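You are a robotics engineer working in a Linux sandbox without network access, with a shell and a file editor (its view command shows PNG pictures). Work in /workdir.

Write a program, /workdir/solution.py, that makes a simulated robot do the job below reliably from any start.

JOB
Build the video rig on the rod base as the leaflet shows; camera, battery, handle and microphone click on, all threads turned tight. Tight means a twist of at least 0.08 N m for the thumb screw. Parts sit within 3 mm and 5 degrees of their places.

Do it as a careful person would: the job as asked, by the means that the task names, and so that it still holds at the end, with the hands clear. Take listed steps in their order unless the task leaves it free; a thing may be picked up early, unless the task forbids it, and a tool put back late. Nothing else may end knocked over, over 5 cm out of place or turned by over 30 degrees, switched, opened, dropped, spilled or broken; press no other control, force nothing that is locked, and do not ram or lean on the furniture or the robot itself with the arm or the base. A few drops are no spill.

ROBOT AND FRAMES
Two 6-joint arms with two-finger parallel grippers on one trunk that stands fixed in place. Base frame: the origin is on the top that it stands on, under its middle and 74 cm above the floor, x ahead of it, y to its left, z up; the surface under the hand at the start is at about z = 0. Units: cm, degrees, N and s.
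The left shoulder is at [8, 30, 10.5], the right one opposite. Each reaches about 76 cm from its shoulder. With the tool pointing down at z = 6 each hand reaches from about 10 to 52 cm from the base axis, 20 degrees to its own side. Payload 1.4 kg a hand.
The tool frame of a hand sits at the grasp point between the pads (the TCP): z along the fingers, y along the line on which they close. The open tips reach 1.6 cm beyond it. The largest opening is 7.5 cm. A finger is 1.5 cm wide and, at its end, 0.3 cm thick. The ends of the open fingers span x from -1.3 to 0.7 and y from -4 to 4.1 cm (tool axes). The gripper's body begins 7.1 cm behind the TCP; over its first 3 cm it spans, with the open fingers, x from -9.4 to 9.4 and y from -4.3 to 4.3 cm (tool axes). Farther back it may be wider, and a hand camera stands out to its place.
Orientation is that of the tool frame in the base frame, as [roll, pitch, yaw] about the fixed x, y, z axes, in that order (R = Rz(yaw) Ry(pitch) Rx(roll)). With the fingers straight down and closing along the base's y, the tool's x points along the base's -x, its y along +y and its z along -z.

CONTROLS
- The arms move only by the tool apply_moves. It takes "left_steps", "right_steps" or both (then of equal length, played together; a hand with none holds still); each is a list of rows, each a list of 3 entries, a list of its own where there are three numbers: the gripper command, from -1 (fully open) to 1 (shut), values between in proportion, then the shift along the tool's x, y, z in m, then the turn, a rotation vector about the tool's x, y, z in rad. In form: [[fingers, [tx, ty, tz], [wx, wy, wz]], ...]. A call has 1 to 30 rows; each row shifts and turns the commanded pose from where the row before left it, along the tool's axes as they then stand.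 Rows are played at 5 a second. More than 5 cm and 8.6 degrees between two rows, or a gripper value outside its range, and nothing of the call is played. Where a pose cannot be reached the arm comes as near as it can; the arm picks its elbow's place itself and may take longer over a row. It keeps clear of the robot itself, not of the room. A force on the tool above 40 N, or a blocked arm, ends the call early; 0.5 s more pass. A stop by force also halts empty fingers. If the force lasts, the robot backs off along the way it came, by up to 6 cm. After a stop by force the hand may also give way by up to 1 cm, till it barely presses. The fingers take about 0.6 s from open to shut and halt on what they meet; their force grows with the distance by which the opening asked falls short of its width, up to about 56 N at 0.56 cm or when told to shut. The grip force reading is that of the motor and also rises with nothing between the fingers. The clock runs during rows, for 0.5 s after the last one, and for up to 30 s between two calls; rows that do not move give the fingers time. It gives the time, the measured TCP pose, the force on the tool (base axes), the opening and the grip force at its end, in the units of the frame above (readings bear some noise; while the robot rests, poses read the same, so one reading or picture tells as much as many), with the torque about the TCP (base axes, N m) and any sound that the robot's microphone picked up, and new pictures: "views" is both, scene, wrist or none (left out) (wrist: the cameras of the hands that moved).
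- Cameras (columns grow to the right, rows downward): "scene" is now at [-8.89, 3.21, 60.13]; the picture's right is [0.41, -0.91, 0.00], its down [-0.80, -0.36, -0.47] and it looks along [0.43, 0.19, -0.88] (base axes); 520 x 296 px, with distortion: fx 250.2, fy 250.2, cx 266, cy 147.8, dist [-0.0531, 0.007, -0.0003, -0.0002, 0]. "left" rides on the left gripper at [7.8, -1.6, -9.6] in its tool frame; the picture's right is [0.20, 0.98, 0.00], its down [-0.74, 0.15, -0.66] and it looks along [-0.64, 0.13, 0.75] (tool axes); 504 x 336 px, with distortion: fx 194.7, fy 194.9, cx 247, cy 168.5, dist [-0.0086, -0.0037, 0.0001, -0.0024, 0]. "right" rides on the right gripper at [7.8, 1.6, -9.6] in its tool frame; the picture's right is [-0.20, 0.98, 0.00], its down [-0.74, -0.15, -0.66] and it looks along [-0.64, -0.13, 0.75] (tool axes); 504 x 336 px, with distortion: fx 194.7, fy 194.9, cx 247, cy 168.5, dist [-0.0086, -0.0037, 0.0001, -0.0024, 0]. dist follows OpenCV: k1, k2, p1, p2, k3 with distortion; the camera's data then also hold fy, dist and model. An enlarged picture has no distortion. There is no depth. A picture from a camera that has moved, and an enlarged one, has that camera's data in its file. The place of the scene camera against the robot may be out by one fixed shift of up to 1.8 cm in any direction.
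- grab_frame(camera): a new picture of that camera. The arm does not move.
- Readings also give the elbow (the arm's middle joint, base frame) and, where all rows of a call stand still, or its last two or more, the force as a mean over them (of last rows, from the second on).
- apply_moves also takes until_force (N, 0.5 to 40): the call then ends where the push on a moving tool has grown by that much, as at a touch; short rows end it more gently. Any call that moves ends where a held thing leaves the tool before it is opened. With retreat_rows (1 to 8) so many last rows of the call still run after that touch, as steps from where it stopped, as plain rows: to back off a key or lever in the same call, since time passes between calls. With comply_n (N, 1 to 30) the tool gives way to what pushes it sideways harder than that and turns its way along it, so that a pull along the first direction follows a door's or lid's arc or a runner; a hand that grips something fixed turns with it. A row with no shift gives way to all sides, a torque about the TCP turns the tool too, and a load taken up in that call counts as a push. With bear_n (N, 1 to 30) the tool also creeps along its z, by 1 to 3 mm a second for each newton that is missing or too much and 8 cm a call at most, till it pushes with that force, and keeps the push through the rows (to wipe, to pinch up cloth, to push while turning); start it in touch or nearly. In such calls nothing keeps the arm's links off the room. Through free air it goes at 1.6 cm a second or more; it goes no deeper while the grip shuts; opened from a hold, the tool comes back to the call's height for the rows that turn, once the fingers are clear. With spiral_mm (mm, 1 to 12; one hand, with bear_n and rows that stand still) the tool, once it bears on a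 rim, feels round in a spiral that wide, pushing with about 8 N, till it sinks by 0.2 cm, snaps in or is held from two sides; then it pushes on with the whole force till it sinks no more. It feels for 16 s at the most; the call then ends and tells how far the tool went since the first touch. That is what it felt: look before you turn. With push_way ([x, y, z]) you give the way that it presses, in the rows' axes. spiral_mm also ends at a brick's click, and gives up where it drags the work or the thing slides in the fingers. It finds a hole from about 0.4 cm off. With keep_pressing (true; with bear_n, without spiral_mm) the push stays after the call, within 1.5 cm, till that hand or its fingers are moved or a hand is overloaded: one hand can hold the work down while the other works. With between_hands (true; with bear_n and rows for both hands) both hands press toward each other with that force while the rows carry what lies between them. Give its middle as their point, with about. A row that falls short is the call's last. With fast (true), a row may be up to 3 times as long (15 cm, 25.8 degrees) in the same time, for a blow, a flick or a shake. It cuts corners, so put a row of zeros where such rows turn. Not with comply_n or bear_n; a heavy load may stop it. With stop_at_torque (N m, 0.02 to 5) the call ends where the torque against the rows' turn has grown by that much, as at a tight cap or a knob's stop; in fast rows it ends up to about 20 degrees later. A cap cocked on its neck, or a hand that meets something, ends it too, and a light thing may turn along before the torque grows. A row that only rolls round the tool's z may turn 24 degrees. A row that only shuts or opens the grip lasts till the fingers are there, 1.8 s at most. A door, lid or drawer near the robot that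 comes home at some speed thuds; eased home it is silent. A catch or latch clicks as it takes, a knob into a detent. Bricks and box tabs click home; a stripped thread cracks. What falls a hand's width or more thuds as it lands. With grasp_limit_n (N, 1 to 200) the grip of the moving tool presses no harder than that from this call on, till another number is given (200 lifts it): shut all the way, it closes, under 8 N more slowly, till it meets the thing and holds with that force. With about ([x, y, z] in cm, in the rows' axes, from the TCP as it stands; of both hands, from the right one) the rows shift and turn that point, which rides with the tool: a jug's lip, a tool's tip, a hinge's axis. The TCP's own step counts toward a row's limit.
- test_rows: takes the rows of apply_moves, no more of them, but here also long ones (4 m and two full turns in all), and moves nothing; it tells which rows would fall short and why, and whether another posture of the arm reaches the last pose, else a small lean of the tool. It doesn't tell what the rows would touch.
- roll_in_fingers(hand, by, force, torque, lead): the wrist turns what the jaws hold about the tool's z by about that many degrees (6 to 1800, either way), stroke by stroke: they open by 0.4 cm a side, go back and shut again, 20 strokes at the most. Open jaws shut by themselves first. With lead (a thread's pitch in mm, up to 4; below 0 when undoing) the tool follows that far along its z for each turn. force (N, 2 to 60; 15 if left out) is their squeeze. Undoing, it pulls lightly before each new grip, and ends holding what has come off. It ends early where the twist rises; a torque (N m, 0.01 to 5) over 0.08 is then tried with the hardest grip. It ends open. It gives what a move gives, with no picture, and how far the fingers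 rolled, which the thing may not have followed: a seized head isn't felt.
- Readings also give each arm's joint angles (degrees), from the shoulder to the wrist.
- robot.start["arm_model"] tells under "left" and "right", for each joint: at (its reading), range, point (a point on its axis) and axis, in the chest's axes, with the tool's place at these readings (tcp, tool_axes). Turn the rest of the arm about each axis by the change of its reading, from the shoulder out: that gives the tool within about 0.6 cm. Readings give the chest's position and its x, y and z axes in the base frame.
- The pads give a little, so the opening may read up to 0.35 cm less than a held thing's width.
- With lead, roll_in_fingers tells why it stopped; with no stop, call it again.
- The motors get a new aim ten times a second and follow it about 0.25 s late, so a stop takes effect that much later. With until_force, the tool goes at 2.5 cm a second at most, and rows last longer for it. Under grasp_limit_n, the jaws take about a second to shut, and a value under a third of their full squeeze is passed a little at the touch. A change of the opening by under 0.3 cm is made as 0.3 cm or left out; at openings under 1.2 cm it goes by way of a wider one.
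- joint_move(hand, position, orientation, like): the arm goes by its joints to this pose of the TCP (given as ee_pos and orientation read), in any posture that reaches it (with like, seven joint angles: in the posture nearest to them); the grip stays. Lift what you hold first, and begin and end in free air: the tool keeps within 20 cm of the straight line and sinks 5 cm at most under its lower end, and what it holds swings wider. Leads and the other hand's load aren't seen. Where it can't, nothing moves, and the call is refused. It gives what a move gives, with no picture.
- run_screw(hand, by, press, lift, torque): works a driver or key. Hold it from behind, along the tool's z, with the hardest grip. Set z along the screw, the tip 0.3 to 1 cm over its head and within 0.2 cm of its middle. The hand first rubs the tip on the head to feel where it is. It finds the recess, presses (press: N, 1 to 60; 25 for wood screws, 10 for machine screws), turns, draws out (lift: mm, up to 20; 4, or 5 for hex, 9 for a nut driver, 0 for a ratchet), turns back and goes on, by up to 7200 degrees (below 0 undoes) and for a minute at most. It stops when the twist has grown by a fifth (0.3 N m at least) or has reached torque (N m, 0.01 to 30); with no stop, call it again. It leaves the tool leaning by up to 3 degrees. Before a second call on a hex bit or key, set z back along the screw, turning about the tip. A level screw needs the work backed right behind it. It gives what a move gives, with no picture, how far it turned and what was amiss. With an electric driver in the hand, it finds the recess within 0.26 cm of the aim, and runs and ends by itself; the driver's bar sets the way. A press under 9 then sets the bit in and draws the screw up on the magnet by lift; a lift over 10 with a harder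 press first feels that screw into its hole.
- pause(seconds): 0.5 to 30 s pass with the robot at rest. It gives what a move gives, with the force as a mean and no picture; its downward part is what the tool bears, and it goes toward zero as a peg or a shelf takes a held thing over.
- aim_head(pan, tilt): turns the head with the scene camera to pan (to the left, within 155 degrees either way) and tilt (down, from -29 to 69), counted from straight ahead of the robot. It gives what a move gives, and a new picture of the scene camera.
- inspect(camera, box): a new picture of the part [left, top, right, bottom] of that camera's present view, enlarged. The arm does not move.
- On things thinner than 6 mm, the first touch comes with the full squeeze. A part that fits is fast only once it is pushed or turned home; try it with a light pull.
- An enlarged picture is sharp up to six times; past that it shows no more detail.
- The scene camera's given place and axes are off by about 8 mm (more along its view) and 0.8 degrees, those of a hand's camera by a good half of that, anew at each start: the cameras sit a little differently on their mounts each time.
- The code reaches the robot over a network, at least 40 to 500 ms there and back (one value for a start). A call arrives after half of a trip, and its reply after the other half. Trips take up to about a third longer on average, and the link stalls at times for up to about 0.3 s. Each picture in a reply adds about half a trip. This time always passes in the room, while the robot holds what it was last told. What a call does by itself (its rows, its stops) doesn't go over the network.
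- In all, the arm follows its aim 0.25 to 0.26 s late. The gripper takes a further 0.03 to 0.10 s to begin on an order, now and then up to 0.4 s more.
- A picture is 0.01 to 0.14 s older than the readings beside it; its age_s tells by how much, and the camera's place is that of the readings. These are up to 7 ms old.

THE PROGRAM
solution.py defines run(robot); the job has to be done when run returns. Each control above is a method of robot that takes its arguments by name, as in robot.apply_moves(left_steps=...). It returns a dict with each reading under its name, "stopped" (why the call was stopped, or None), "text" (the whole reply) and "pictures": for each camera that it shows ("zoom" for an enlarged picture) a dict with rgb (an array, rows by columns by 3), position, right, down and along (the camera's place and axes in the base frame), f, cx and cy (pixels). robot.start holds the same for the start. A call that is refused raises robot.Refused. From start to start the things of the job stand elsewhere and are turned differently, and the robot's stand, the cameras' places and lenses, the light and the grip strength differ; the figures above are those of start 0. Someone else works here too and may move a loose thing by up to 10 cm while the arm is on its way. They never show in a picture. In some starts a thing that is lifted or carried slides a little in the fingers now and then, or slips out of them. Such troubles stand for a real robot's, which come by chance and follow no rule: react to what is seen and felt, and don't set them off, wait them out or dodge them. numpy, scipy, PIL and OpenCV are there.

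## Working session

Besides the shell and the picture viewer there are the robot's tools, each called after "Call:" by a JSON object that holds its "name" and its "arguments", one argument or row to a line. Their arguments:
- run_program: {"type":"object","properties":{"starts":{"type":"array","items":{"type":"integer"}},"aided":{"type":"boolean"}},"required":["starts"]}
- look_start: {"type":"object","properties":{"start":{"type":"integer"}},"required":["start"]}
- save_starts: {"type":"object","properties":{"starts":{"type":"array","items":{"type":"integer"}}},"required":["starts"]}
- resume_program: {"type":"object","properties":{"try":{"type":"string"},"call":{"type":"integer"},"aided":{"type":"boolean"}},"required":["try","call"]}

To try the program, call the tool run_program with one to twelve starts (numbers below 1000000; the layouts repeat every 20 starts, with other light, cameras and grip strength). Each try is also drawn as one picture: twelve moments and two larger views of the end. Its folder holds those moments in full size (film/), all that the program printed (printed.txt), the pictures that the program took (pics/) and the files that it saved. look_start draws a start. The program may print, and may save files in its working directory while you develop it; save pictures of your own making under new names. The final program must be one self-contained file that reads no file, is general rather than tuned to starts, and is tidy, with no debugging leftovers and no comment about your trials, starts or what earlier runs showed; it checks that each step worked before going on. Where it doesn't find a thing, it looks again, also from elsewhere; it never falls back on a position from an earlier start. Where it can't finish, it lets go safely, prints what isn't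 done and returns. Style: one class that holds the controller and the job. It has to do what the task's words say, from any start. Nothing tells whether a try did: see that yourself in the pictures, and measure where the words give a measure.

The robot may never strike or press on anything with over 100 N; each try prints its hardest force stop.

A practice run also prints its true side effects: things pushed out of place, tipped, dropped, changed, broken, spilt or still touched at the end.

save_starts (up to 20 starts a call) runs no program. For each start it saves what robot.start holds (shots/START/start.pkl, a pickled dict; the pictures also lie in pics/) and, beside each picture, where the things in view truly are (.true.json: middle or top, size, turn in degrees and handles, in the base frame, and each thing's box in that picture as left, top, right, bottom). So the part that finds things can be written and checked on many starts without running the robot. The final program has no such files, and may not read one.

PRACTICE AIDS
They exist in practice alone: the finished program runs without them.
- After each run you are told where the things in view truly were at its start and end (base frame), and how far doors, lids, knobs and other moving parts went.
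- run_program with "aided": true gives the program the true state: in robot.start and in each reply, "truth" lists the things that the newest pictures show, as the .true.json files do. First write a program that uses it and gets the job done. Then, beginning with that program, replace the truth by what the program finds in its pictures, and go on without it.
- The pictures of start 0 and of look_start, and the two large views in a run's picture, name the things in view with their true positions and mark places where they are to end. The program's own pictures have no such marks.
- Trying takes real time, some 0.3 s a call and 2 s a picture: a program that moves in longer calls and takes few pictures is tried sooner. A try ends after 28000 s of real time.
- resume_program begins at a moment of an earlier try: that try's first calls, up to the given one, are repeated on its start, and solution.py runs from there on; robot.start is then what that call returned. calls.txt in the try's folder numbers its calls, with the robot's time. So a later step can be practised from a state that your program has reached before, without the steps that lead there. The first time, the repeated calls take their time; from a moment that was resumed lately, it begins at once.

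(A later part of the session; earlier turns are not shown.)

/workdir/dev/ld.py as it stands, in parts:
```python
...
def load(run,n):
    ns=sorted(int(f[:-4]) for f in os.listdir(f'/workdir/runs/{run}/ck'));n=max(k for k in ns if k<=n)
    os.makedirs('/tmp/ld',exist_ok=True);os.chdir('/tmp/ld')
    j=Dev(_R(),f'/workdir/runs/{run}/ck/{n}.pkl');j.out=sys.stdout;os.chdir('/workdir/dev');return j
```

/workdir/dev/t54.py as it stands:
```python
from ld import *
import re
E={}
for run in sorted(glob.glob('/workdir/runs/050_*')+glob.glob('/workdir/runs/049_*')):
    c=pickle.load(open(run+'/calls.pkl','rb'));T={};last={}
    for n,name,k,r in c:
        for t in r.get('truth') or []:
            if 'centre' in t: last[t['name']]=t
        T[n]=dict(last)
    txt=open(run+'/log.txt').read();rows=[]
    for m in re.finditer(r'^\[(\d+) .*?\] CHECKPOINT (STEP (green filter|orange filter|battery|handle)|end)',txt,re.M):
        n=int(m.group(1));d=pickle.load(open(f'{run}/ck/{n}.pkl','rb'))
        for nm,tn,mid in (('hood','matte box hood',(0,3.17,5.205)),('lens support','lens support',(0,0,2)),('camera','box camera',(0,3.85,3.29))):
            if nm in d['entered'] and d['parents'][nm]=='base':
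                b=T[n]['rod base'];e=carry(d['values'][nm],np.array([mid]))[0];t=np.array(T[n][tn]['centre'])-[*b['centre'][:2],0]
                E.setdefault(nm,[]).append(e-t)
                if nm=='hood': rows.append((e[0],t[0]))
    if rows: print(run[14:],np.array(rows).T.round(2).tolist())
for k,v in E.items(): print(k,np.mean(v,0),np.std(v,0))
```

```bash
cd /workdir; cat src/c_parts.py | sed -n 1,310p
```

```text
# ---------------------------------------------------------------- the rig

# The world's frame lies on the table under the middle of the rod base, with y toward the rig's front.
# Each part is modelled the way it stands on the finished rig.
BOARD = ((-10, 20.85), (-35.42, 48.42), (0, 0.8))
SCREW_BLOCKS = [(13, 1, 2.13), (13, 6.5, 2.13)]
MICROPHONE_BLOCK = (16, -10.5, 1.5)

# Where parts can stand in their holders.
SEATS = {"green": [frame((13, 15.2, 1.1))], "orange": [frame((13, 20.8, 1.1))],
         "screw": [frame((x, y, top + 0.34)) for x, y, top in SCREW_BLOCKS],
         "microphone": [frame(MICROPHONE_BLOCK, turn(2, yaw)) for yaw in (0, np.pi)],
         "rod": [frame((x, 38, 2.3)) for x in (3.6, 9.2)]}
SEAT_DEPTHS = {"green": 1.9, "orange": 1.9, "screw": 1.0, "microphone": 0.6}

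# Each part and its kind, in the order in which they are told apart best.
PARTS = {"green filter": "green", "orange filter": "orange", "camera": "camera", "hood": "hood", "battery": "battery",
         "handle": "handle", "lens support": "support", "microphone": "microphone", "rod 1": "rod", "rod 2": "rod",
         "thumb screw 1": "screw", "thumb screw 2": "screw"}
EITHER_WAY = turn(2, [0, np.pi])
SLIPS = [(0.4, 6), (1.2, 15), (2, 40)]
RESTING, OVERHANGING, SEATED = ((0.3, 0.3, 0.1), (6, 6, 7)), (0.4, 10), ((0.12, 0.12, 0.1), 1.0)
PROPPED = (0.5, 12)

# A part whose front does not show is taken to stand as on the rig, or to lie on the side that faces the robot there.
AS_LAID_OUT = np.outer(Y, Y) + 3 * np.outer(Z, X)


def floor_height(spots, rim=0.3):
    (near, far), (right, left), (_, top) = BOARD
    return top * ((np.abs(spots[..., 0] - (near + far) / 2) < (far - near) / 2 + rim)
                  & (np.abs(spots[..., 1] - (left + right) / 2) < (left - right) / 2 + rim))


def window(xs, y, zs):
    return corners(xs, y, zs)[[0, 1, 3, 2]]


def walls(floor):
    """The edges round the floor of a recess, each of which shows where its wall does."""
    return [(np.array([a + 0.5 * unit(b - a), b - 0.5 * unit(b - a)]), unit(floor.mean(0) - (a + b) / 2))
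            for a, b in zip(floor, np.roll(floor, -1, 0))]


def base_solids():
    rings = []
    for half, ys in ((1.75, (-1.25, 5.25)), (1.85, (-7.65, -4.55))):
        rings += [(rectangle(both(half), ys, 4.8), Z)] + walls(rectangle(both(half), ys, 4.25))
    for x in (-3, 3):
        rings += [(circle((x, 7.4, 4.8), 0.26, 2, 12), Z), (circle((x, 9, 3), 0.78, 1), Y)]
    return [box(both(4.6), both(9), (0.8, 4.8), "dark", 0, rings), box(both(5.8), (-8.5, 8), (0.8, 1.15), "dark", 0.15)]


def holder_solids():
    x, y, top = MICROPHONE_BLOCK
    solids = [box((8.8, 17.2), (13, 23), (0.8, 2.93), "dark", 0.1),
              box(both(1.6, x), both(2, y), (0.8, top), "dark", 0.08, [(rectangle(both(0.85, x), both(0.9, y), top), Z)])]
    solids += [box(both(1.2, x), both(1.2, y), (0.8, top), "dark", 0.08, [(circle((x, y, top), 0.34, 2, 12), Z)])
               for x, y, top in SCREW_BLOCKS]
    return solids + [box((2.77, 10), both(0.39, y), (0.8, 1.9), "dark", 0.15) for y in (33, 43)]


def bench_shapes(fixtures):
    """The board with what is fixed on it, to be seen, and the fixtures alone, to be kept clear of."""
    return shape(fixtures + [box(*BOARD, "board")]), shape(fixtures, 5)


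def leaflet_shape():
    """The card with the lines between its panels, from the middle of its lower edge."""
    lines = [corners(0, y, (1, 26.8)) for y in (-10, 0, 10)] + [corners(0, both(20), z) for z in (9.4, 18.1)]
    return shape([box((0, 0.05), both(21), (0, 29.7), "white", 0, [(line, -X) for line in lines])])


def keep_out_shape(leaflet=None):
    """The room behind the leaflet, or wherever it may stand, and around the leads."""
    card = (corners(23.5, (-28, 40), 0.7) + [[[0, 0, 0]], [[15, 0, 26]]] if leaflet is None
            else carry(leaflet, corners(0, both(21.3), (0, 30)))).reshape(-1, 3)
    leads = [box(xs, ys, (0, height), "white") for ys in ((-50, -38.5), (52.5, 61))
             for xs, height in (((-8, 30), 0.3), ((-8, -2), 1.3))]
    return shape([solid(np.vstack([card, card * [1, 1, 0]]), "white")] + leads, 5)


def all_tilts(rest, axis):
    """Ways that may point down in a part that has fallen onto something."""
    if axis is not None:
        return [unit(rest + slope * np.eye(3)[axis]) for slope in (-1.5, -0.8, -0.35, 0.35, 0.8, 1.5)]
    return [turn(2, 2.4 * index) @ turn(1, np.arccos(height)) @ Z for index, height in enumerate(np.linspace(-0.98, 0.98, 56))]


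def pinches(middle, closing, width, cost=0.0, depths=(0.9, 0.1)):
    """Grasps across a width from all round: the tool's poses in the part's frame, widths and costs."""
    first = unit(np.cross(closing, Y if abs(closing[1]) < 0.9 else X))
    out = []
    for angle, flip, depth in itertools.product(np.radians(np.arange(0, 360, 7.5)), (1, -1), depths):
        ahead = np.cos(angle) * first + np.sin(angle) * np.cross(closing, first)
        axes = np.c_[np.cross(flip * closing, ahead), flip * closing, ahead]
        out.append((frame(np.array(middle) - depth * ahead, axes), width, cost + 0.5 * depth + 4 * max(0, depth - 1)))
    return out


def round_pinches(middle, width, cost=0.0, depths=(0.9,)):
    """Grasps across a barrel that lies along y, coming at it from the side."""
    every = [grasp for angle in np.radians(np.arange(0, 180, 15))
             for grasp in pinches(middle, turn(1, angle) @ X, width, cost, depths)]
    return [grasp for grasp in every if np.isclose(abs(grasp[0][1, 2]), np.sin(np.radians([0, 15, 30, 45]))).any()]


def kind_of_part(solids, key, rests, falls, grasps, spins=np.eye(3)[None], unsteady=0.0, clearance=1.1, axis=None,
                 faintest=0.5, weight=0.0, hollow=None, firm=False, twins=np.eye(3)[None]):
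    """A kind of part: its shape, the solid to look for, the ways it lies, its grasps and its symmetry.

    A firm part is one that the pads always square up between them. Twins are turns that look alike but are not.
    """
    model = shape(solids)
    matter = model if hollow is None else shape(hollow, 5)
    poses, widths, costs = (np.array(column) for column in zip(*grasps))

    def clear(which, tests):
        for aside, back, wider in tests:
            middles, radii = hand_balls("left", widths[which] + wider)
            points = carry(poses[which] @ frame((aside, 0, -back)), middles)
            room = gaps(matter, points.reshape(-1, 3), np.tile(radii, len(points)), 0.1)
            which = which[room.reshape(len(points), -1).min(1) > 0]
        return which
    free = clear(np.arange(len(poses)), [(0, back, 0.3) for back in (0, 1, 2.5)])
    for cost, tests in ((3, corners((0.1, -0.1), -0.05, 0.18)), (1.5, corners((0.35, -0.35), (1, 2, 3), clearance))):
        costs = costs + cost * ~np.isin(np.arange(len(poses)), clear(free, tests))
    return SimpleNamespace(model=model, key=key, rests=rests, falls=falls, tilts=all_tilts(rests[0], axis),
                           grasps=poses[free], widths=widths[free], costs=costs[free], unsteady=unsteady,
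                           opening=lambda width: np.minimum(width + clearance, WIDEST),
                           spins=frame(axes=spins), twins=frame(axes=twins), axis=axis, faintest=faintest, weight=weight, firm=firm,
                           hull=np.vstack([thinned(model.skin, 50).at, model.points[ConvexHull(model.points).vertices][::2]]))


def without_spin(kind, cov):
    """Covariance of a part's pose without the turn that changes nothing."""
    kept = np.ones(6) if kind.axis is None else 1 - np.eye(6)[3 + kind.axis]
    return cov * np.outer(kept, kept)


def looseness(kind, pose, shift, degrees):
    return without_spin(kind, about_middle(kind.model, pose, shift, degrees))


def rod_kind():
    solids = [drum(1, [(-7, 0.63), (-6.88, 0.75), (6.88, 0.75), (7, 0.63)], "steel")]
    grasps = [grasp for y, cost in ((0, 0.3), (1.5, 0), (-1.5, 0), (3, 0.5), (-3, 0.5))
              for grasp in pinches((0, y, 0), X, 1.5, cost, (1.0, 1.2))]
    spins = np.vstack([turn(1, angle) @ EITHER_WAY for angle in np.radians((0, 15, -15, 30, -30))])
    grasps = [grasp for grasp in grasps if grasp[0][2, 2] < -0.5]
    return kind_of_part(solids, 0, [-Z], [], grasps, spins, axis=1, faintest=0.35, firm=True)


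def screw_kind():
    solids = [drum(2, [(0.23, 0.9), (0.29, 0.96), (1.34, 0.96), (1.4, 0.9)], "red"),
              drum(2, [(-0.34, 0.48), (0.23, 0.48)], "red"), drum(2, [(-1.3, 0.23), (-0.34, 0.23)], "steel")]
    grasps = pinches((0, 0, 0.85), Y, 1.9, 0, (1.0, 1.25))
    grasps += [grasp for grasp in pinches((0, 0, -1.12), Y, 0.46, 0.5, (1.1, 1.25)) if abs(grasp[0][2, 2]) < 0.4]
    grasps += [grasp for grasp in pinches((0, 0, 0.05), Z, 2.7, 2.5, (1.2,)) if grasp[0][0, 2] > 0.999]
    return kind_of_part(solids, 0, [X], [unit(X - 0.42 * Z), Z], grasps, turn(2, np.radians(np.arange(0, 360, 15))), axis=2)


def support_kind():
    rings = [(circle((x, 0.9 * y, 1.3), 0.79, 1), y * Y) for x in (-3, 3) for y in (-1, 1)]
    solids = [box(both(4.3), both(0.9), (0, 2.6), "red", 0.12, rings), box(both(1.38), both(0.59), (2.4, 4), "black", 0.15)]
    grasps = pinches((0, 0, 1.7), Y, 1.8, 0, (0.7, 1.1)) + pinches((0, 0, 3.3), X, 2.76, 2, (1.0,))
    grasps += [grasp for x in (-3.2, 3.2) for grasp in pinches((x, 0, 1.3), Z, 2.6, 3, (1.1,))]
    return kind_of_part(solids, 0, [-Z], [Y, X], grasps, EITHER_WAY, firm=True)


def hood_kind():
    bores = [(circle((x, 0, 1.3), 0.8, 1), -Y) for x in (-3, 3)]
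    slots = [(rectangle(both(3.62), both(0.39, y), 9.85), Z) for y in (0.87, 2.67)]
    flare = np.vstack([corners(both(4.08), 3.53, (2.63, 9.7)), corners(both(5.34), 6.34, (2.24, 10.41))])
    solids = [box(both(4.3), (0, 4.2), (0, 2.6), "dark", 0.05, bores),
              box(both(4.08), (0, 3.53), (2.6, 9.85), "black", 0, slots + [(window(both(2.85), 0, (3.6, 9.07)), -Y)]),
              solid(flare, "black")]
    hollow = [solids[0], box(both(4.08), (0, 3.53), (2.6, 3.6), "black"), box(both(4.08), (0, 3.53), (9.07, 9.85), "black")]
    hollow += [box(xs, (0, 3.53), (3.6, 9.07), "black") for xs in ((-4.08, -2.85), (2.85, 4.08))]
    hollow += [solid(np.vstack([flare[wall], flare[wall] + 0.2 * inward]), "black")
               for wall, inward in (([0, 1, 4, 5], X), ([2, 3, 6, 7], -X), ([0, 2, 4, 6], Z), ([1, 3, 5, 7], -Z))]
    grasps = []
    for middle, closing, width, cost, way in (
            ((0, 3.17, 9.9), Y, 6.34, 0, -Z), ((3.9, 3.17, 6.3), Y, 6.34, 2, -X), ((-3.9, 3.17, 6.3), Y, 6.34, 2, X),
            ((0, 2.1, 0.9), Y, 4.2, 3, Z), ((0, 0.9, 9.46), Z, 0.78, 3, Y), ((0, 0.9, 1.8), Z, 3.6, 3, Y),
            ((3.47, 0.9, 6.3), X, 1.23, 3, Y), ((-3.47, 0.9, 6.3), X, 1.23, 3, Y), ((0, 5.4, 10.07), unit(Z - 0.25 * Y), 0.25, 3, -Y),
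            ((4.81, 5.4, 6.3), unit(X - 0.45 * Y), 0.25, 3, -Y), ((-4.81, 5.4, 6.3), unit(X + 0.45 * Y), 0.25, 3, -Y)):
        grasps += [grasp for grasp in pinches(middle, closing, width, cost, (0.1 if width > 6 else 0.6,)) if grasp[0][:3, 2] @ way > 0.6]
    falls = [-Y, Y, unit(X - 0.16 * Y), unit(-X - 0.16 * Y), unit(Z - 0.09 * Y)]
    return kind_of_part(solids, 1, [-Z], falls, grasps, hollow=hollow, weight=0.6)


def filter_kind(colour):
    rings = [(window(both(2.93), 0.3 * y, (0.68, 6.32)), y * Y) for y in (-1, 1)] + walls(window(both(2.93), 0, (0.68, 6.32)))
    plate = np.vstack([corners(both(3.5), both(0.3), (0.2, 7.03)), corners(both(3.3), both(0.1), 0)])
    solids = [box(both(1.6), both(0.3), (6.8, 9.4), colour, 0.03), solid(plate, colour, 0, rings)]
    grasps = pinches((0, 0, 8.5), Y, 0.6, 0, (0.6,)) + pinches((0, 0, 8.5), X, 3.2, 1, (0.6,))
    grasps = [grasp for grasp in grasps if grasp[0][2, 2] < 0.1]
    return kind_of_part(solids, 0, [Y], [], grasps, EITHER_WAY, clearance=0.7, firm=True)


def camera_kind():
    vents = [(window(2.8, both(0.115, y), (4.8, 6)), X) for y in np.arange(-2.935, -0.9, 0.5)]
    solids = [box(both(2.8), both(3.6), (0, 6.6), "white", 0.5, vents)]
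    solids += [drum(1, [(a, 2.4), (b, 2.4)], colour, (0, 0, 3.35))
               for a, b, colour in ((3.6, 9.98, "black"), (9.98, 10.57, "orange"), (10.57, 11.3, "black"))]
    solids += [foot(1.72, (-2.02, 4.4), 0, "dark"), box(both(2.08), (-3.61, -3.5), (2, 5.77), "dark"),
               box(both(1.58), both(2.2), (6.6, 7.18), "dark", 0.08, [(rectangle(both(0.96), both(1.68), 7.18), Z)])]
    grasps = [grasp for y, cost in ((4.9, 1.5), (6, 2.2), (7.3, 3.5), (8.6, 6)) for grasp in round_pinches((0, y, 3.35), 4.8, cost)]
    return kind_of_part(solids, 1, [-X, -Z], [X], grasps + pinches((0, 2.2, 4.2), X, 5.6, 0, (0.1,)), weight=4.4)


def battery_kind():
    solids = [box(both(2.6), both(2), (0, 7), "blue", 0.4), foot(1.8, both(1.52), 0, "dark", 0.6, 0.25)]
    grasps = [grasp for z, cost in ((3.5, 0), (5.3, 0.3)) for closing, width in ((X, 5.2), (Y, 4))
              for grasp in pinches((0, 0, z), closing, width, cost)]
    return kind_of_part(solids, 0, [X, Y, -Z], [Z], grasps, EITHER_WAY, weight=2.8)


def handle_kind():
    solids = [box(both(1.19), both(4.8), (2.8, 4.8), "brown", 0.6), box(both(1.3), both(2), (0, 0.41), "dark", 0.08),
              box(both(0.76), both(0.91), (0.3, 2.9), "dark", 0.15), foot(0.9, both(1.6), 0, "dark", 0.6, 0.25),
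              box(both(1.18), both(1.28), (4.75, 5.4), "dark", 0.08, [(rectangle(both(0.85), both(0.87), 5.4), Z)])]
    grasps = pinches((0, 0, 3.8), X, 2.38)
    for y in (-1, 1):
        grasps += pinches((0, 3 * y, 3.8), Z, 2, 1.5, (0.9, 0.4)) + pinches((0, 3 * y, 3.8), X, 2.38, 1, (0.6,))
        grasps += pinches((0, 4 * y, 3.8), X, 2.38, 2.5, (0.9,))
    return kind_of_part(solids, 0, [-X, -Z], [Z], grasps, unsteady=2.0, weight=0.6, twins=EITHER_WAY)


def microphone_kind():
    axis = (0, 0, 2.47)
    solids = [drum(1, [(-5.26, 0.98), (0.09, 0.98)], "black", axis),
              drum(1, [(0.09, 0.98), (0.43, 1.35), (3.47, 1.35), (3.97, 0.84)], "foam", axis),
              box(both(0.6), both(1.1), (0.39, 1.48), "red", 0.15), box(both(1.02), both(1.11), (0, 0.36), "dark", 0.08),
              foot(0.81, both(0.87), 0, "dark", 0.6, 0.23)]
    grasps = [grasp for y, width, cost in ((-1.2, 1.96, 0), (-2.1, 1.96, 0.3), (-3.1, 1.96, 0.7), (-4.1, 1.96, 1.5), (2.2, 2.7, 2))
              for grasp in round_pinches((0, y, 2.47), width, cost, (0.9, 1.2))]
    return kind_of_part(solids, 1, [X, -X], [-Z, Z, unit(X - 0.6 * Z), unit(-X - 0.6 * Z)], grasps)


# The leaflet's steps in order: the part's kind, what carries it, its place on that, and the way it comes in from.
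STEPS = {
    "far rod": ("rod", "base", (3, 10.5, 3), 5.5 * Y),
    "near rod": ("rod", "base", (-3, 10.5, 3), 5.5 * Y),
    "far thumb screw": ("screw", "base", (3, 7.4, 5.2), 0.9 * Z),
    "near thumb screw": ("screw", "base", (-3, 7.4, 5.2), 0.9 * Z),
    "lens support": ("support", "base", (0, 11.4, 1.7), 7.0 * Y),
    "camera": ("camera", "base", (0, 0.8, 4.8), 0.6 * Z),
    "hood": ("hood", "base", (0, 13.65, 1.7), 3.85 * Y),
    "green filter": ("green", "hood", (0, 0.87, 2.85), 7.0 * Z),
    "orange filter": ("orange", "hood", (0, 2.67, 2.85), 7.0 * Z),
    "battery": ("battery", "base", (0, -6.1, 4.8), 0.6 * Z),
    "handle": ("handle", "camera", (0, 0, 7.18), 0.6 * Z),
    "microphone": ("microphone", "handle", (0, 0, 5.4), 0.6 * Z),
}

# The hood must sit closer than the rest, as its play on the rods adds to the filters' error.
WIDEST_GAPS = {"hood": 0.19, "green": 0.4, "orange": 0.4}

# Where the fingertips press a part that clicks on.
PRESS_POINTS = {"camera": (0, 0.8, 7.18), "battery": (0, 0, 7), "handle": (0, 0, 5.4), "microphone": (0, -0.45, 3.45)}


def kinds_of_parts():
    return {"rod": rod_kind(), "screw": screw_kind(), "support": support_kind(), "camera": camera_kind(),
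            "hood": hood_kind(), "green": filter_kind("green"), "orange": filter_kind("orange"),
            "battery": battery_kind(), "handle": handle_kind(), "microphone": microphone_kind()}


APPROACH, REGRASP, HANDOVER = 4.0, 4.0, 0.5


def make_place(offset, out=Z, depth=0.0, origin=np.eye(4), **more):
    """Where a part may be put on a carrier: the way out, how deep it sits, and how steeply the tool must point down."""
    plain = dict(final=False, cost=0.0, steepness=0.5, lean=0, carrier="bench", step=None, aside=np.zeros(3))
    return SimpleNamespace(pose=origin @ offset, offset=offset, out=out, depth=depth,
                           way=(depth + 1.5) * origin[:3, :3] @ out, **{**plain, **more})


def place_costs(place):
    return np.where(place.room > 0.02, place.reach + 0.2 / place.room.clip(0.02, 0.5) - 0.4, np.inf)


def room_between(giver, grasps, widths, openings):
    """The room between two hands on one part while either of them opens and backs away."""
    hands, least = (giver, other_hand(giver)), np.inf
    for mover, share, back in ((0, 0, 0), (0, 1, 0), (1, 1, 0), (0, 0.5, 0), (1, 0.5, 0), (0, 1, 1.5), (1, 1, 1.5)):
        moving = np.eye(2)[mover]
        (first, radii), (second, _) = map(hand_balls, hands, widths + share * moving * (openings - widths))
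        between = cdist(carry(grasps[0], first - back * moving[0] * Z), carry(grasps[1], second - back * moving[1] * Z))
        least = min(least, (between - 1.1 * (radii + radii[:, None])).min())
        if least < 0.2:
            break
    return least


def room_between_arms(hands, postures):
    """The least room between each arm and the other arm with its hand, over some postures of both."""
    arms, wholes = [], []
    for hand, joints in zip(hands, postures):
        (links, link_radii, tools), (middles, radii) = arm_balls(hand, joints), hand_balls(hand, WIDEST)
        arms.append((links.reshape(-1, 3), np.tile(link_radii, len(joints))))
        wholes.append((np.concatenate([links, carry(tools, middles)], 1).reshape(-1, 3), np.tile(np.r_[link_radii, radii], len(joints))))
    return min((cdist(arm[0], whole[0]) - arm[1][:, None] - whole[1]).min() for arm, whole in zip(arms, wholes[::-1]))
```

```bash
cd /workdir/dev; python3 t54.py 2>&1 | tail -28; python3 - <<'EOF'
import pickle,glob
for run in ['050_start33','050_start20','050_start27']:
    c=pickle.load(open(f'/workdir/runs/{run}/calls.pkl','rb'))
    seen=[]
    for n,name,k,r in c:
        for t in r.get('truth') or []:
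            if t['name'] in('matte box hood',) : 
                s=str({k:v for k,v in t.items() if k not in('box','camera','boxes')})
                if s not in seen: seen.append(s)
    print(seen[0]);print(seen[-1])
EOF
cat ld.py; cat ov.py; cat pp.py
```

```text
049_start1 [[-0.02, -0.01, 0.1, 0.1, 0.13], [0.0, 0.1, 0.1, 0.1, 0.1]]
049_start12 [[-0.02, -0.05, 0.0, 0.0, 0.0], [-0.1, 0.0, 0.0, 0.0, 0.0]]
049_start13 [[0.01, 0.01, 0.08, 0.08, 0.08, 0.08, 0.09, 0.09, 0.09, 0.09, 0.09, 0.09, 0.09], [0.0, 0.0, 0.0, 0.0, 0.0, 0.0, 0.0, 0.0, 0.0, 0.0, 0.0, 0.0, 0.0]]
049_start14 [[-0.02, 0.0, 0.06, 0.06, 0.06, 0.06, 0.07, 0.07, 0.07], [0.2, 0.2, 0.2, 0.2, 0.2, 0.2, 0.2, 0.2, 0.2]]
049_start15 [[0.0, 0.02, 0.08, 0.09, 0.13], [0.1, 0.1, 0.1, 0.1, 0.1]]
049_start16 [[-0.04, -0.03, 0.09, 0.09, 0.11], [0.0, 0.1, 0.1, 0.1, 0.1]]
049_start17 [[-0.02, -0.01, 0.08, 0.08, 0.08, 0.09], [0.0, 0.1, 0.1, 0.1, 0.1, 0.1]]
049_start19 [[-0.03, -0.02, 0.12, 0.13, 0.15], [0.0, 0.1, 0.2, 0.2, 0.2]]
049_start3 [[0.01, 0.02, 0.07, 0.07, 0.09], [0.1, 0.1, 0.1, 0.1, 0.1]]
049_start7 [[-0.03, 0.02, -0.05, -0.06, -0.07, -0.06, -0.06], [0.1, 0.1, -0.1, 0.0, 0.0, 0.0, 0.0]]
050_start20 [[-0.03, -0.01, 0.07, 0.08, 0.08], [-0.1, 0.0, 0.1, 0.1, 0.1]]
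050_start22 [[0.01, 0.02, 0.1, 0.1, 0.11], [0.1, 0.1, 0.1, 0.1, 0.1]]
050_start24 [[-0.01, -0.05, -0.08, -0.08, -0.06], [-0.2, -0.2, -0.2, -0.2, -0.2]]
050_start25 [[-0.02, 0.03, 0.1, 0.11, 0.15], [0.1, 0.1, 0.2, 0.2, 0.2]]
050_start27 [[-0.03, -0.01, -0.05, -0.07, -0.07, -0.0, -0.03], [0.0, 0.1, 0.0, 0.0, 0.0, 0.0, 0.0]]
050_start28 [[-0.02, -0.02, 0.06, 0.06, 0.1], [0.1, 0.1, 0.1, 0.1, 0.1]]
050_start29 [[-0.04, -0.02, 0.04, 0.05, 0.06], [0.0, 0.0, 0.1, 0.1, 0.1]]
050_start30 [[-0.02, 0.03, 0.08, 0.05, 0.02, 0.03, 0.08, 0.09], [0.1, 0.1, 0.1, 0.1, 0.1, 0.1, 0.1, 0.1]]
050_start31 [[-0.03, -0.03, 0.04, 0.06, 0.09], [0.0, 0.1, 0.2, 0.2, 0.2]]
050_start33 [[-0.0, 0.02, 0.11, 0.12, 0.13], [0.1, 0.1, 0.1, 0.1, 0.2]]
050_start34 [[0.03, 0.03, -0.01, 0.01, 0.01, 0.01, 0.03, 0.01, 0.0, -0.0], [0.2, 0.2, 0.1, 0.1, 0.1, 0.1, 0.2, 0.2, 0.2, 0.2]]
050_start38 [[-0.04, -0.07, -0.09, -0.09, -0.09, -0.05], [0.0, -0.1, -0.1, -0.1, -0.1, -0.1]]
hood [-0.04  0.03  0.16] [0.08 0.04 0.04]
lens support [-0.05  0.02  0.06] [0.05 0.05 0.02]
camera [ 0.02 -0.03  0.04] [0.03 0.01 0.02]
{'name': 'matte box hood', 'centre': [22.0, 43.1, 6.1], 'size': [6.4, 10.8, 10.6], 'yaw': -104.0, 'tilt': 0, 'foot_top_z': [0.8, 11.4]}
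{'name': 'matte box hood', 'centre': [30.2, 18.9, 6.8], 'size': [6.4, 10.8, 10.6], 'yaw': -91.0, 'tilt': 1, 'foot_top_z': [1.5, 12.2]}
{'name': 'matte box hood', 'centre': [17.1, 50.2, 6.1], 'size': [6.4, 10.8, 10.6], 'yaw': 13.0, 'tilt': 0, 'foot_top_z': [0.8, 11.4]}
{'name': 'matte box hood', 'centre': [25.1, 23.9, 6.8], 'size': [6.4, 10.8, 10.6], 'yaw': -90.0, 'tilt': 1, 'foot_top_z': [1.5, 12.2]}
{'name': 'matte box hood', 'centre': [22.1, 12.5, 6.1], 'size': [6.4, 10.8, 10.6], 'yaw': 101.0, 'tilt': 0, 'foot_top_z': [0.8, 11.4]}
{'name': 'matte box hood', 'centre': [30.0, -1.1, 6.8], 'size': [6.4, 10.8, 10.6], 'yaw': -89.0, 'tilt': 1, 'foot_top_z': [1.5, 12.2]}
# load a checkpoint offline: j=load('049_start13',613)
import sys,os,pickle
_src=open('/workdir/dev/core.py').read()+'\n'+open('/workdir/dev/hooks.py').read()
exec(compile(_src,'sol','exec'))
class _R:
    class Refused(Exception): pass
    start=pickle.load(open('/workdir/shots/4/start.pkl','rb'))
def load(run,n):
    ns=sorted(int(f[:-4]) for f in os.listdir(f'/workdir/runs/{run}/ck'));n=max(k for k in ns if k<=n)
    os.makedirs('/tmp/ld',exist_ok=True);os.chdir('/tmp/ld')
    j=Dev(_R(),f'/workdir/runs/{run}/ck/{n}.pkl');j.out=sys.stdout;os.chdir('/workdir/dev');return j
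import sys,glob,cv2,numpy as np
run=sorted(glob.glob(f'/workdir/runs/{sys.argv[1]}*'))[0];a=sys.argv[2:]
fs=sorted(glob.glob(run+'/ov/*.jpg'));num=lambda f:int(f[-8:-4])
sel=[]
for x in a:
    if '-' in x: lo,hi=map(int,x.split('-'));sel+=[f for f in fs if lo<=num(f)<=hi]
    else: sel+=[f for f in fs if num(f)==int(x)]
n=len(sel);cols=1 if n==1 else 2 if n<=4 else 3 if n<=9 else 4;w=min(1040,1500//cols);h=w*2//3
M=np.zeros((h*((n+cols-1)//cols),w*cols,3),np.uint8)
for k,f in enumerate(sel):
    i=cv2.imread(f);s=min(w/i.shape[1],h/i.shape[0]);i=cv2.resize(i,None,fx=s,fy=s,interpolation=cv2.INTER_AREA)[:h,:w];M[k//cols*h:k//cols*h+i.shape[0],k%cols*w:k%cols*w+i.shape[1]]=i
cv2.imwrite('/tmp/ov.png',M);print(n,'pictures')
# pp.py RUN:k ... : the program's pictures by the dev call number
import cv2,numpy as np,glob,sys,pickle,os
def pics(run):
    c=pickle.load(open(f'/workdir/runs/{run}/calls.pkl','rb'))
    ns=[n for n,name,k,r in c if name in('inspect','grab_frame','aim_head')]
    fs=sorted((f for f in glob.glob(f'/workdir/runs/{run}/pics/*.png') if not os.path.basename(f).startswith('000')),key=lambda f:int(os.path.basename(f).split('_')[0]))
    return list(zip(ns,fs))
if __name__=='__main__':
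    out=[]
    for a in sys.argv[1:]:
        run,n=a.split(':');n,_,k=n.partition('.')
        L=[f for m,f in pics(run) if m>=int(n)];f=L[int(k or 0)];im=cv2.imread(f);im=np.uint8(255*(im/255)**.55)
        im=cv2.resize(im,(630,420) if im.shape[0]>300 else (630,359),interpolation=cv2.INTER_CUBIC);im=np.pad(im,((0,420-len(im)),(0,0),(0,0)))
        cv2.putText(im,a+' '+os.path.basename(f),(4,16),0,.5,(0,0,255),1);out.append(im)
    out+=[0*out[0]]*(len(out)%2)
    cv2.imwrite('/tmp/h.png',np.vstack([np.hstack(out[i:i+2]) for i in range(0,len(out),2)]))
```

```bash
cd /workdir; ls runs/050_start33 runs/050_start33/film; cat start0/pics/000_scene.json | head -30; ls start0 start0/pics
```

```text
runs/050_start33:
calls.pkl
calls.txt
ck
film
film.png
log.txt
ov
pics
printed.txt
solution.py

runs/050_start33/film:
00_0s.png
01_53s.png
02_109s.png
03_235s.png
04_367s.png
05_607s.png
06_892s.png
07_1100s.png
08_1368s.png
09_1778s.png
10_2195s.png
11_2603s.png
{"position": [-8.89, 3.21, 60.13], "right": [0.4115, -0.9114, 0.0], "down": [-0.8034, -0.3627, -0.4721], "along": [0.4303, 0.1943, -0.8815], "f": 250.2, "cx": 266.0, "cy": 147.8, "fy": 250.2, "dist": [-0.0531, 0.007, -0.0003, -0.0002, 0], "model": "radial", "age_s": 0.047}start0:
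pics

start0/pics:
000_left.json
000_left.png
000_right.json
000_right.png
000_scene.json
000_scene.png
```

View /workdir/runs/050_start33/film.png

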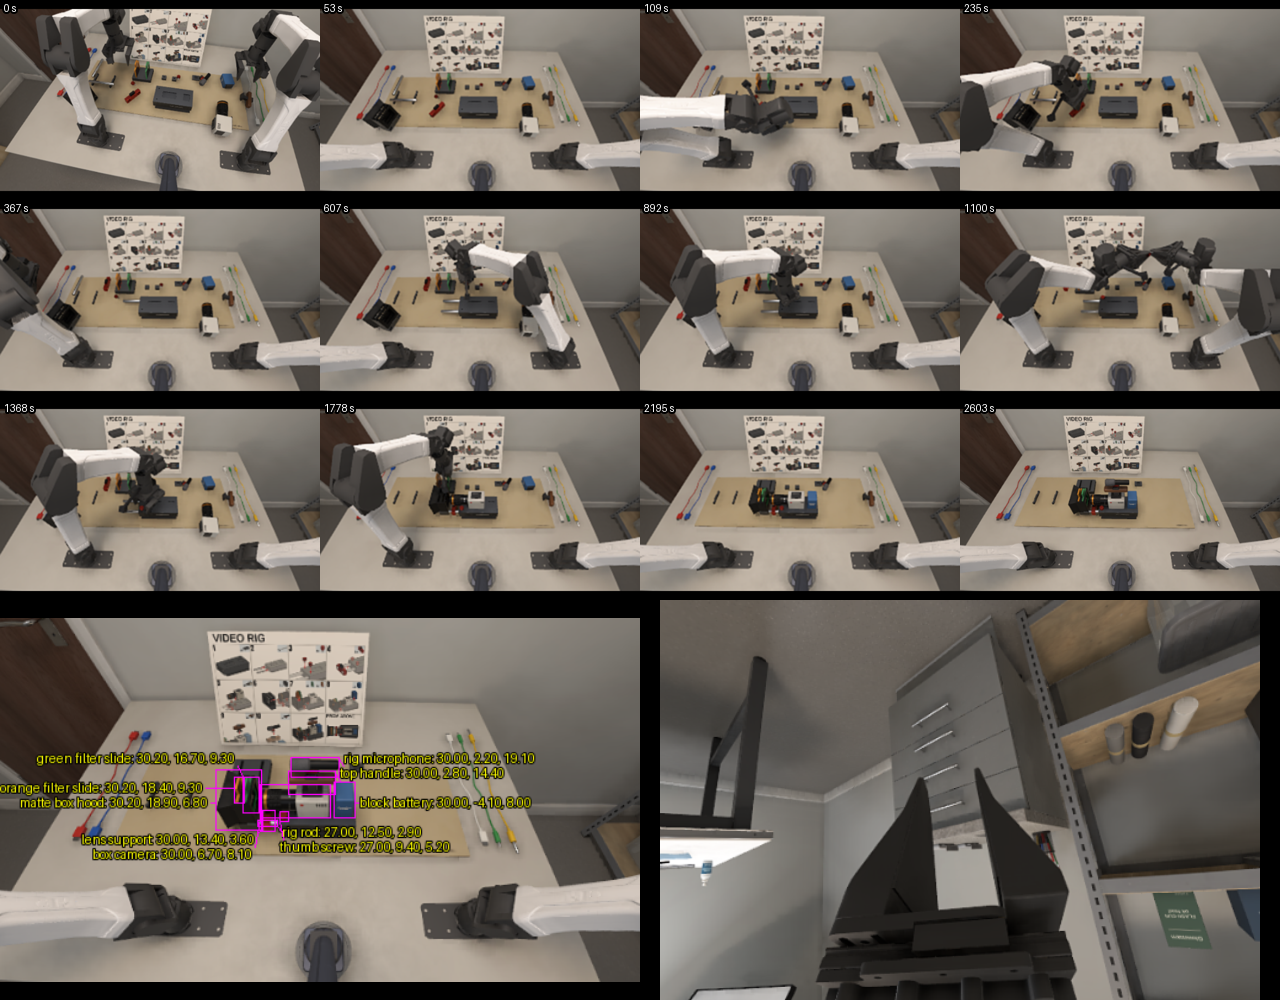

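```bash
cd /workdir/dev; python3 - <<'EOF'
import pickle,glob
for run in ['050_start33','050_start27']:
    c=pickle.load(open(f'/workdir/runs/{run}/calls.pkl','rb'))
    first={};last={}
    for n,name,k,r in c:
        for t in r.get('truth') or []:
            first.setdefault(t['name'],t);last[t['name']]=t
    for n in ('rod base','rig rod','lens support','matte box hood','green filter slide','box camera','thumb screw'):
        for d in (first,last): print({k:v for k,v in d[n].items() if k not in('box','camera','boxes')})
EOF
```

```text
{'name': 'rod base', 'centre': [30.0, 2.0, 2.8], 'size': [18.0, 11.6, 4.0], 'yaw': -90.0, 'tilt': 0, 'foot_top_z': [0.8, 4.8]}
{'name': 'rod base', 'centre': [30.0, 2.0, 2.8], 'size': [18.0, 11.6, 4.0], 'yaw': -90.0, 'tilt': 0, 'foot_top_z': [0.8, 4.8]}
{'name': 'rig rod', 'centre': [33.6, 40.0, 2.3], 'size': [14.0, 1.5, 1.5], 'yaw': -90.0, 'tilt': 0, 'foot_top_z': [1.6, 3.1]}
{'name': 'rig rod', 'centre': [27.0, 12.5, 2.9], 'size': [14.0, 1.5, 1.5], 'yaw': 89.0, 'tilt': 1, 'foot_top_z': [2.1, 3.8]}
{'name': 'lens support', 'centre': [28.5, 21.7, 2.8], 'size': [1.8, 8.6, 4.0], 'yaw': -125.0, 'tilt': 0, 'foot_top_z': [0.8, 4.8]}
{'name': 'lens support', 'centre': [30.0, 13.4, 3.6], 'size': [1.8, 8.6, 4.0], 'yaw': -90.0, 'tilt': 1, 'foot_top_z': [1.6, 5.6]}
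{'name': 'matte box hood', 'centre': [22.0, 43.1, 6.1], 'size': [6.4, 10.8, 10.6], 'yaw': -104.0, 'tilt': 0, 'foot_top_z': [0.8, 11.4]}
{'name': 'matte box hood', 'centre': [30.2, 18.9, 6.8], 'size': [6.4, 10.8, 10.6], 'yaw': -91.0, 'tilt': 1, 'foot_top_z': [1.5, 12.2]}
{'name': 'green filter slide', 'centre': [43.0, 17.2, 5.8], 'size': [0.6, 7.0, 9.4], 'yaw': -90.0, 'tilt': 0, 'foot_top_z': [1.1, 10.5]}
{'name': 'green filter slide', 'centre': [30.2, 16.7, 9.3], 'size': [0.6, 7.0, 9.4], 'yaw': -91.0, 'tilt': 1, 'foot_top_z': [4.6, 14.0]}
{'name': 'box camera', 'centre': [22.9, -20.6, 3.6], 'size': [15.0, 5.6, 7.8], 'yaw': 175.0, 'tilt': 90, 'foot_top_z': [0.8, 6.4]}
{'name': 'box camera', 'centre': [30.0, 6.7, 8.1], 'size': [15.0, 5.6, 7.8], 'yaw': -90.0, 'tilt': 0, 'foot_top_z': [4.3, 12.0]}
{'name': 'thumb screw', 'centre': [44.0, 0.8, 1.7], 'size': [1.9, 1.9, 2.8], 'yaw': -87.0, 'tilt': 90, 'foot_top_z': [0.6, 2.9]}
{'name': 'thumb screw', 'centre': [33.0, 9.4, 5.2], 'size': [1.9, 1.9, 2.8], 'yaw': 7.0, 'tilt': 0, 'foot_top_z': [3.8, 6.6]}
{'name': 'rod base', 'centre': [30.0, -18.0, 2.8], 'size': [18.0, 11.6, 4.0], 'yaw': -90.0, 'tilt': 0, 'foot_top_z': [0.8, 4.8]}
{'name': 'rod base', 'centre': [30.0, -18.0, 2.8], 'size': [18.0, 11.6, 4.0], 'yaw': -90.0, 'tilt': 0, 'foot_top_z': [0.8, 4.8]}
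{'name': 'rig rod', 'centre': [23.1, 26.0, 1.5], 'size': [14.0, 1.5, 1.5], 'yaw': 24.0, 'tilt': 0, 'foot_top_z': [0.8, 2.3]}
{'name': 'rig rod', 'centre': [33.0, -7.5, 2.9], 'size': [14.0, 1.5, 1.5], 'yaw': -90.0, 'tilt': 1, 'foot_top_z': [2.1, 3.8]}
{'name': 'lens support', 'centre': [28.1, 4.6, 2.8], 'size': [1.8, 8.6, 4.0], 'yaw': -113.0, 'tilt': 0, 'foot_top_z': [0.8, 4.8]}
{'name': 'lens support', 'centre': [30.0, -6.6, 3.6], 'size': [1.8, 8.6, 4.0], 'yaw': -90.0, 'tilt': 1, 'foot_top_z': [1.6, 5.6]}
{'name': 'matte box hood', 'centre': [22.1, 12.5, 6.1], 'size': [6.4, 10.8, 10.6], 'yaw': 101.0, 'tilt': 0, 'foot_top_z': [0.8, 11.4]}
{'name': 'matte box hood', 'centre': [30.0, -1.1, 6.8], 'size': [6.4, 10.8, 10.6], 'yaw': -89.0, 'tilt': 1, 'foot_top_z': [1.5, 12.2]}
{'name': 'green filter slide', 'centre': [43.0, -2.8, 5.8], 'size': [0.6, 7.0, 9.4], 'yaw': -90.0, 'tilt': 0, 'foot_top_z': [1.1, 10.5]}
{'name': 'green filter slide', 'centre': [30.1, -3.3, 9.3], 'size': [0.6, 7.0, 9.4], 'yaw': -90.0, 'tilt': 1, 'foot_top_z': [4.6, 14.0]}
{'name': 'box camera', 'centre': [17.9, -43.2, 3.1], 'size': [15.0, 5.6, 7.8], 'yaw': 144.0, 'tilt': 90, 'foot_top_z': [0.0, 6.2]}
{'name': 'box camera', 'centre': [30.0, -13.3, 8.1], 'size': [15.0, 5.6, 7.8], 'yaw': -90.0, 'tilt': 0, 'foot_top_z': [4.3, 12.0]}
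{'name': 'thumb screw', 'centre': [55.5, -1.6, 0.9], 'size': [1.9, 1.9, 2.8], 'yaw': -178.0, 'tilt': 90, 'foot_top_z': [-0.4, 2.3]}
{'name': 'thumb screw', 'centre': [33.0, -10.6, 5.2], 'size': [1.9, 1.9, 2.8], 'yaw': 120.0, 'tilt': 0, 'foot_top_z': [3.8, 6.6]}
```

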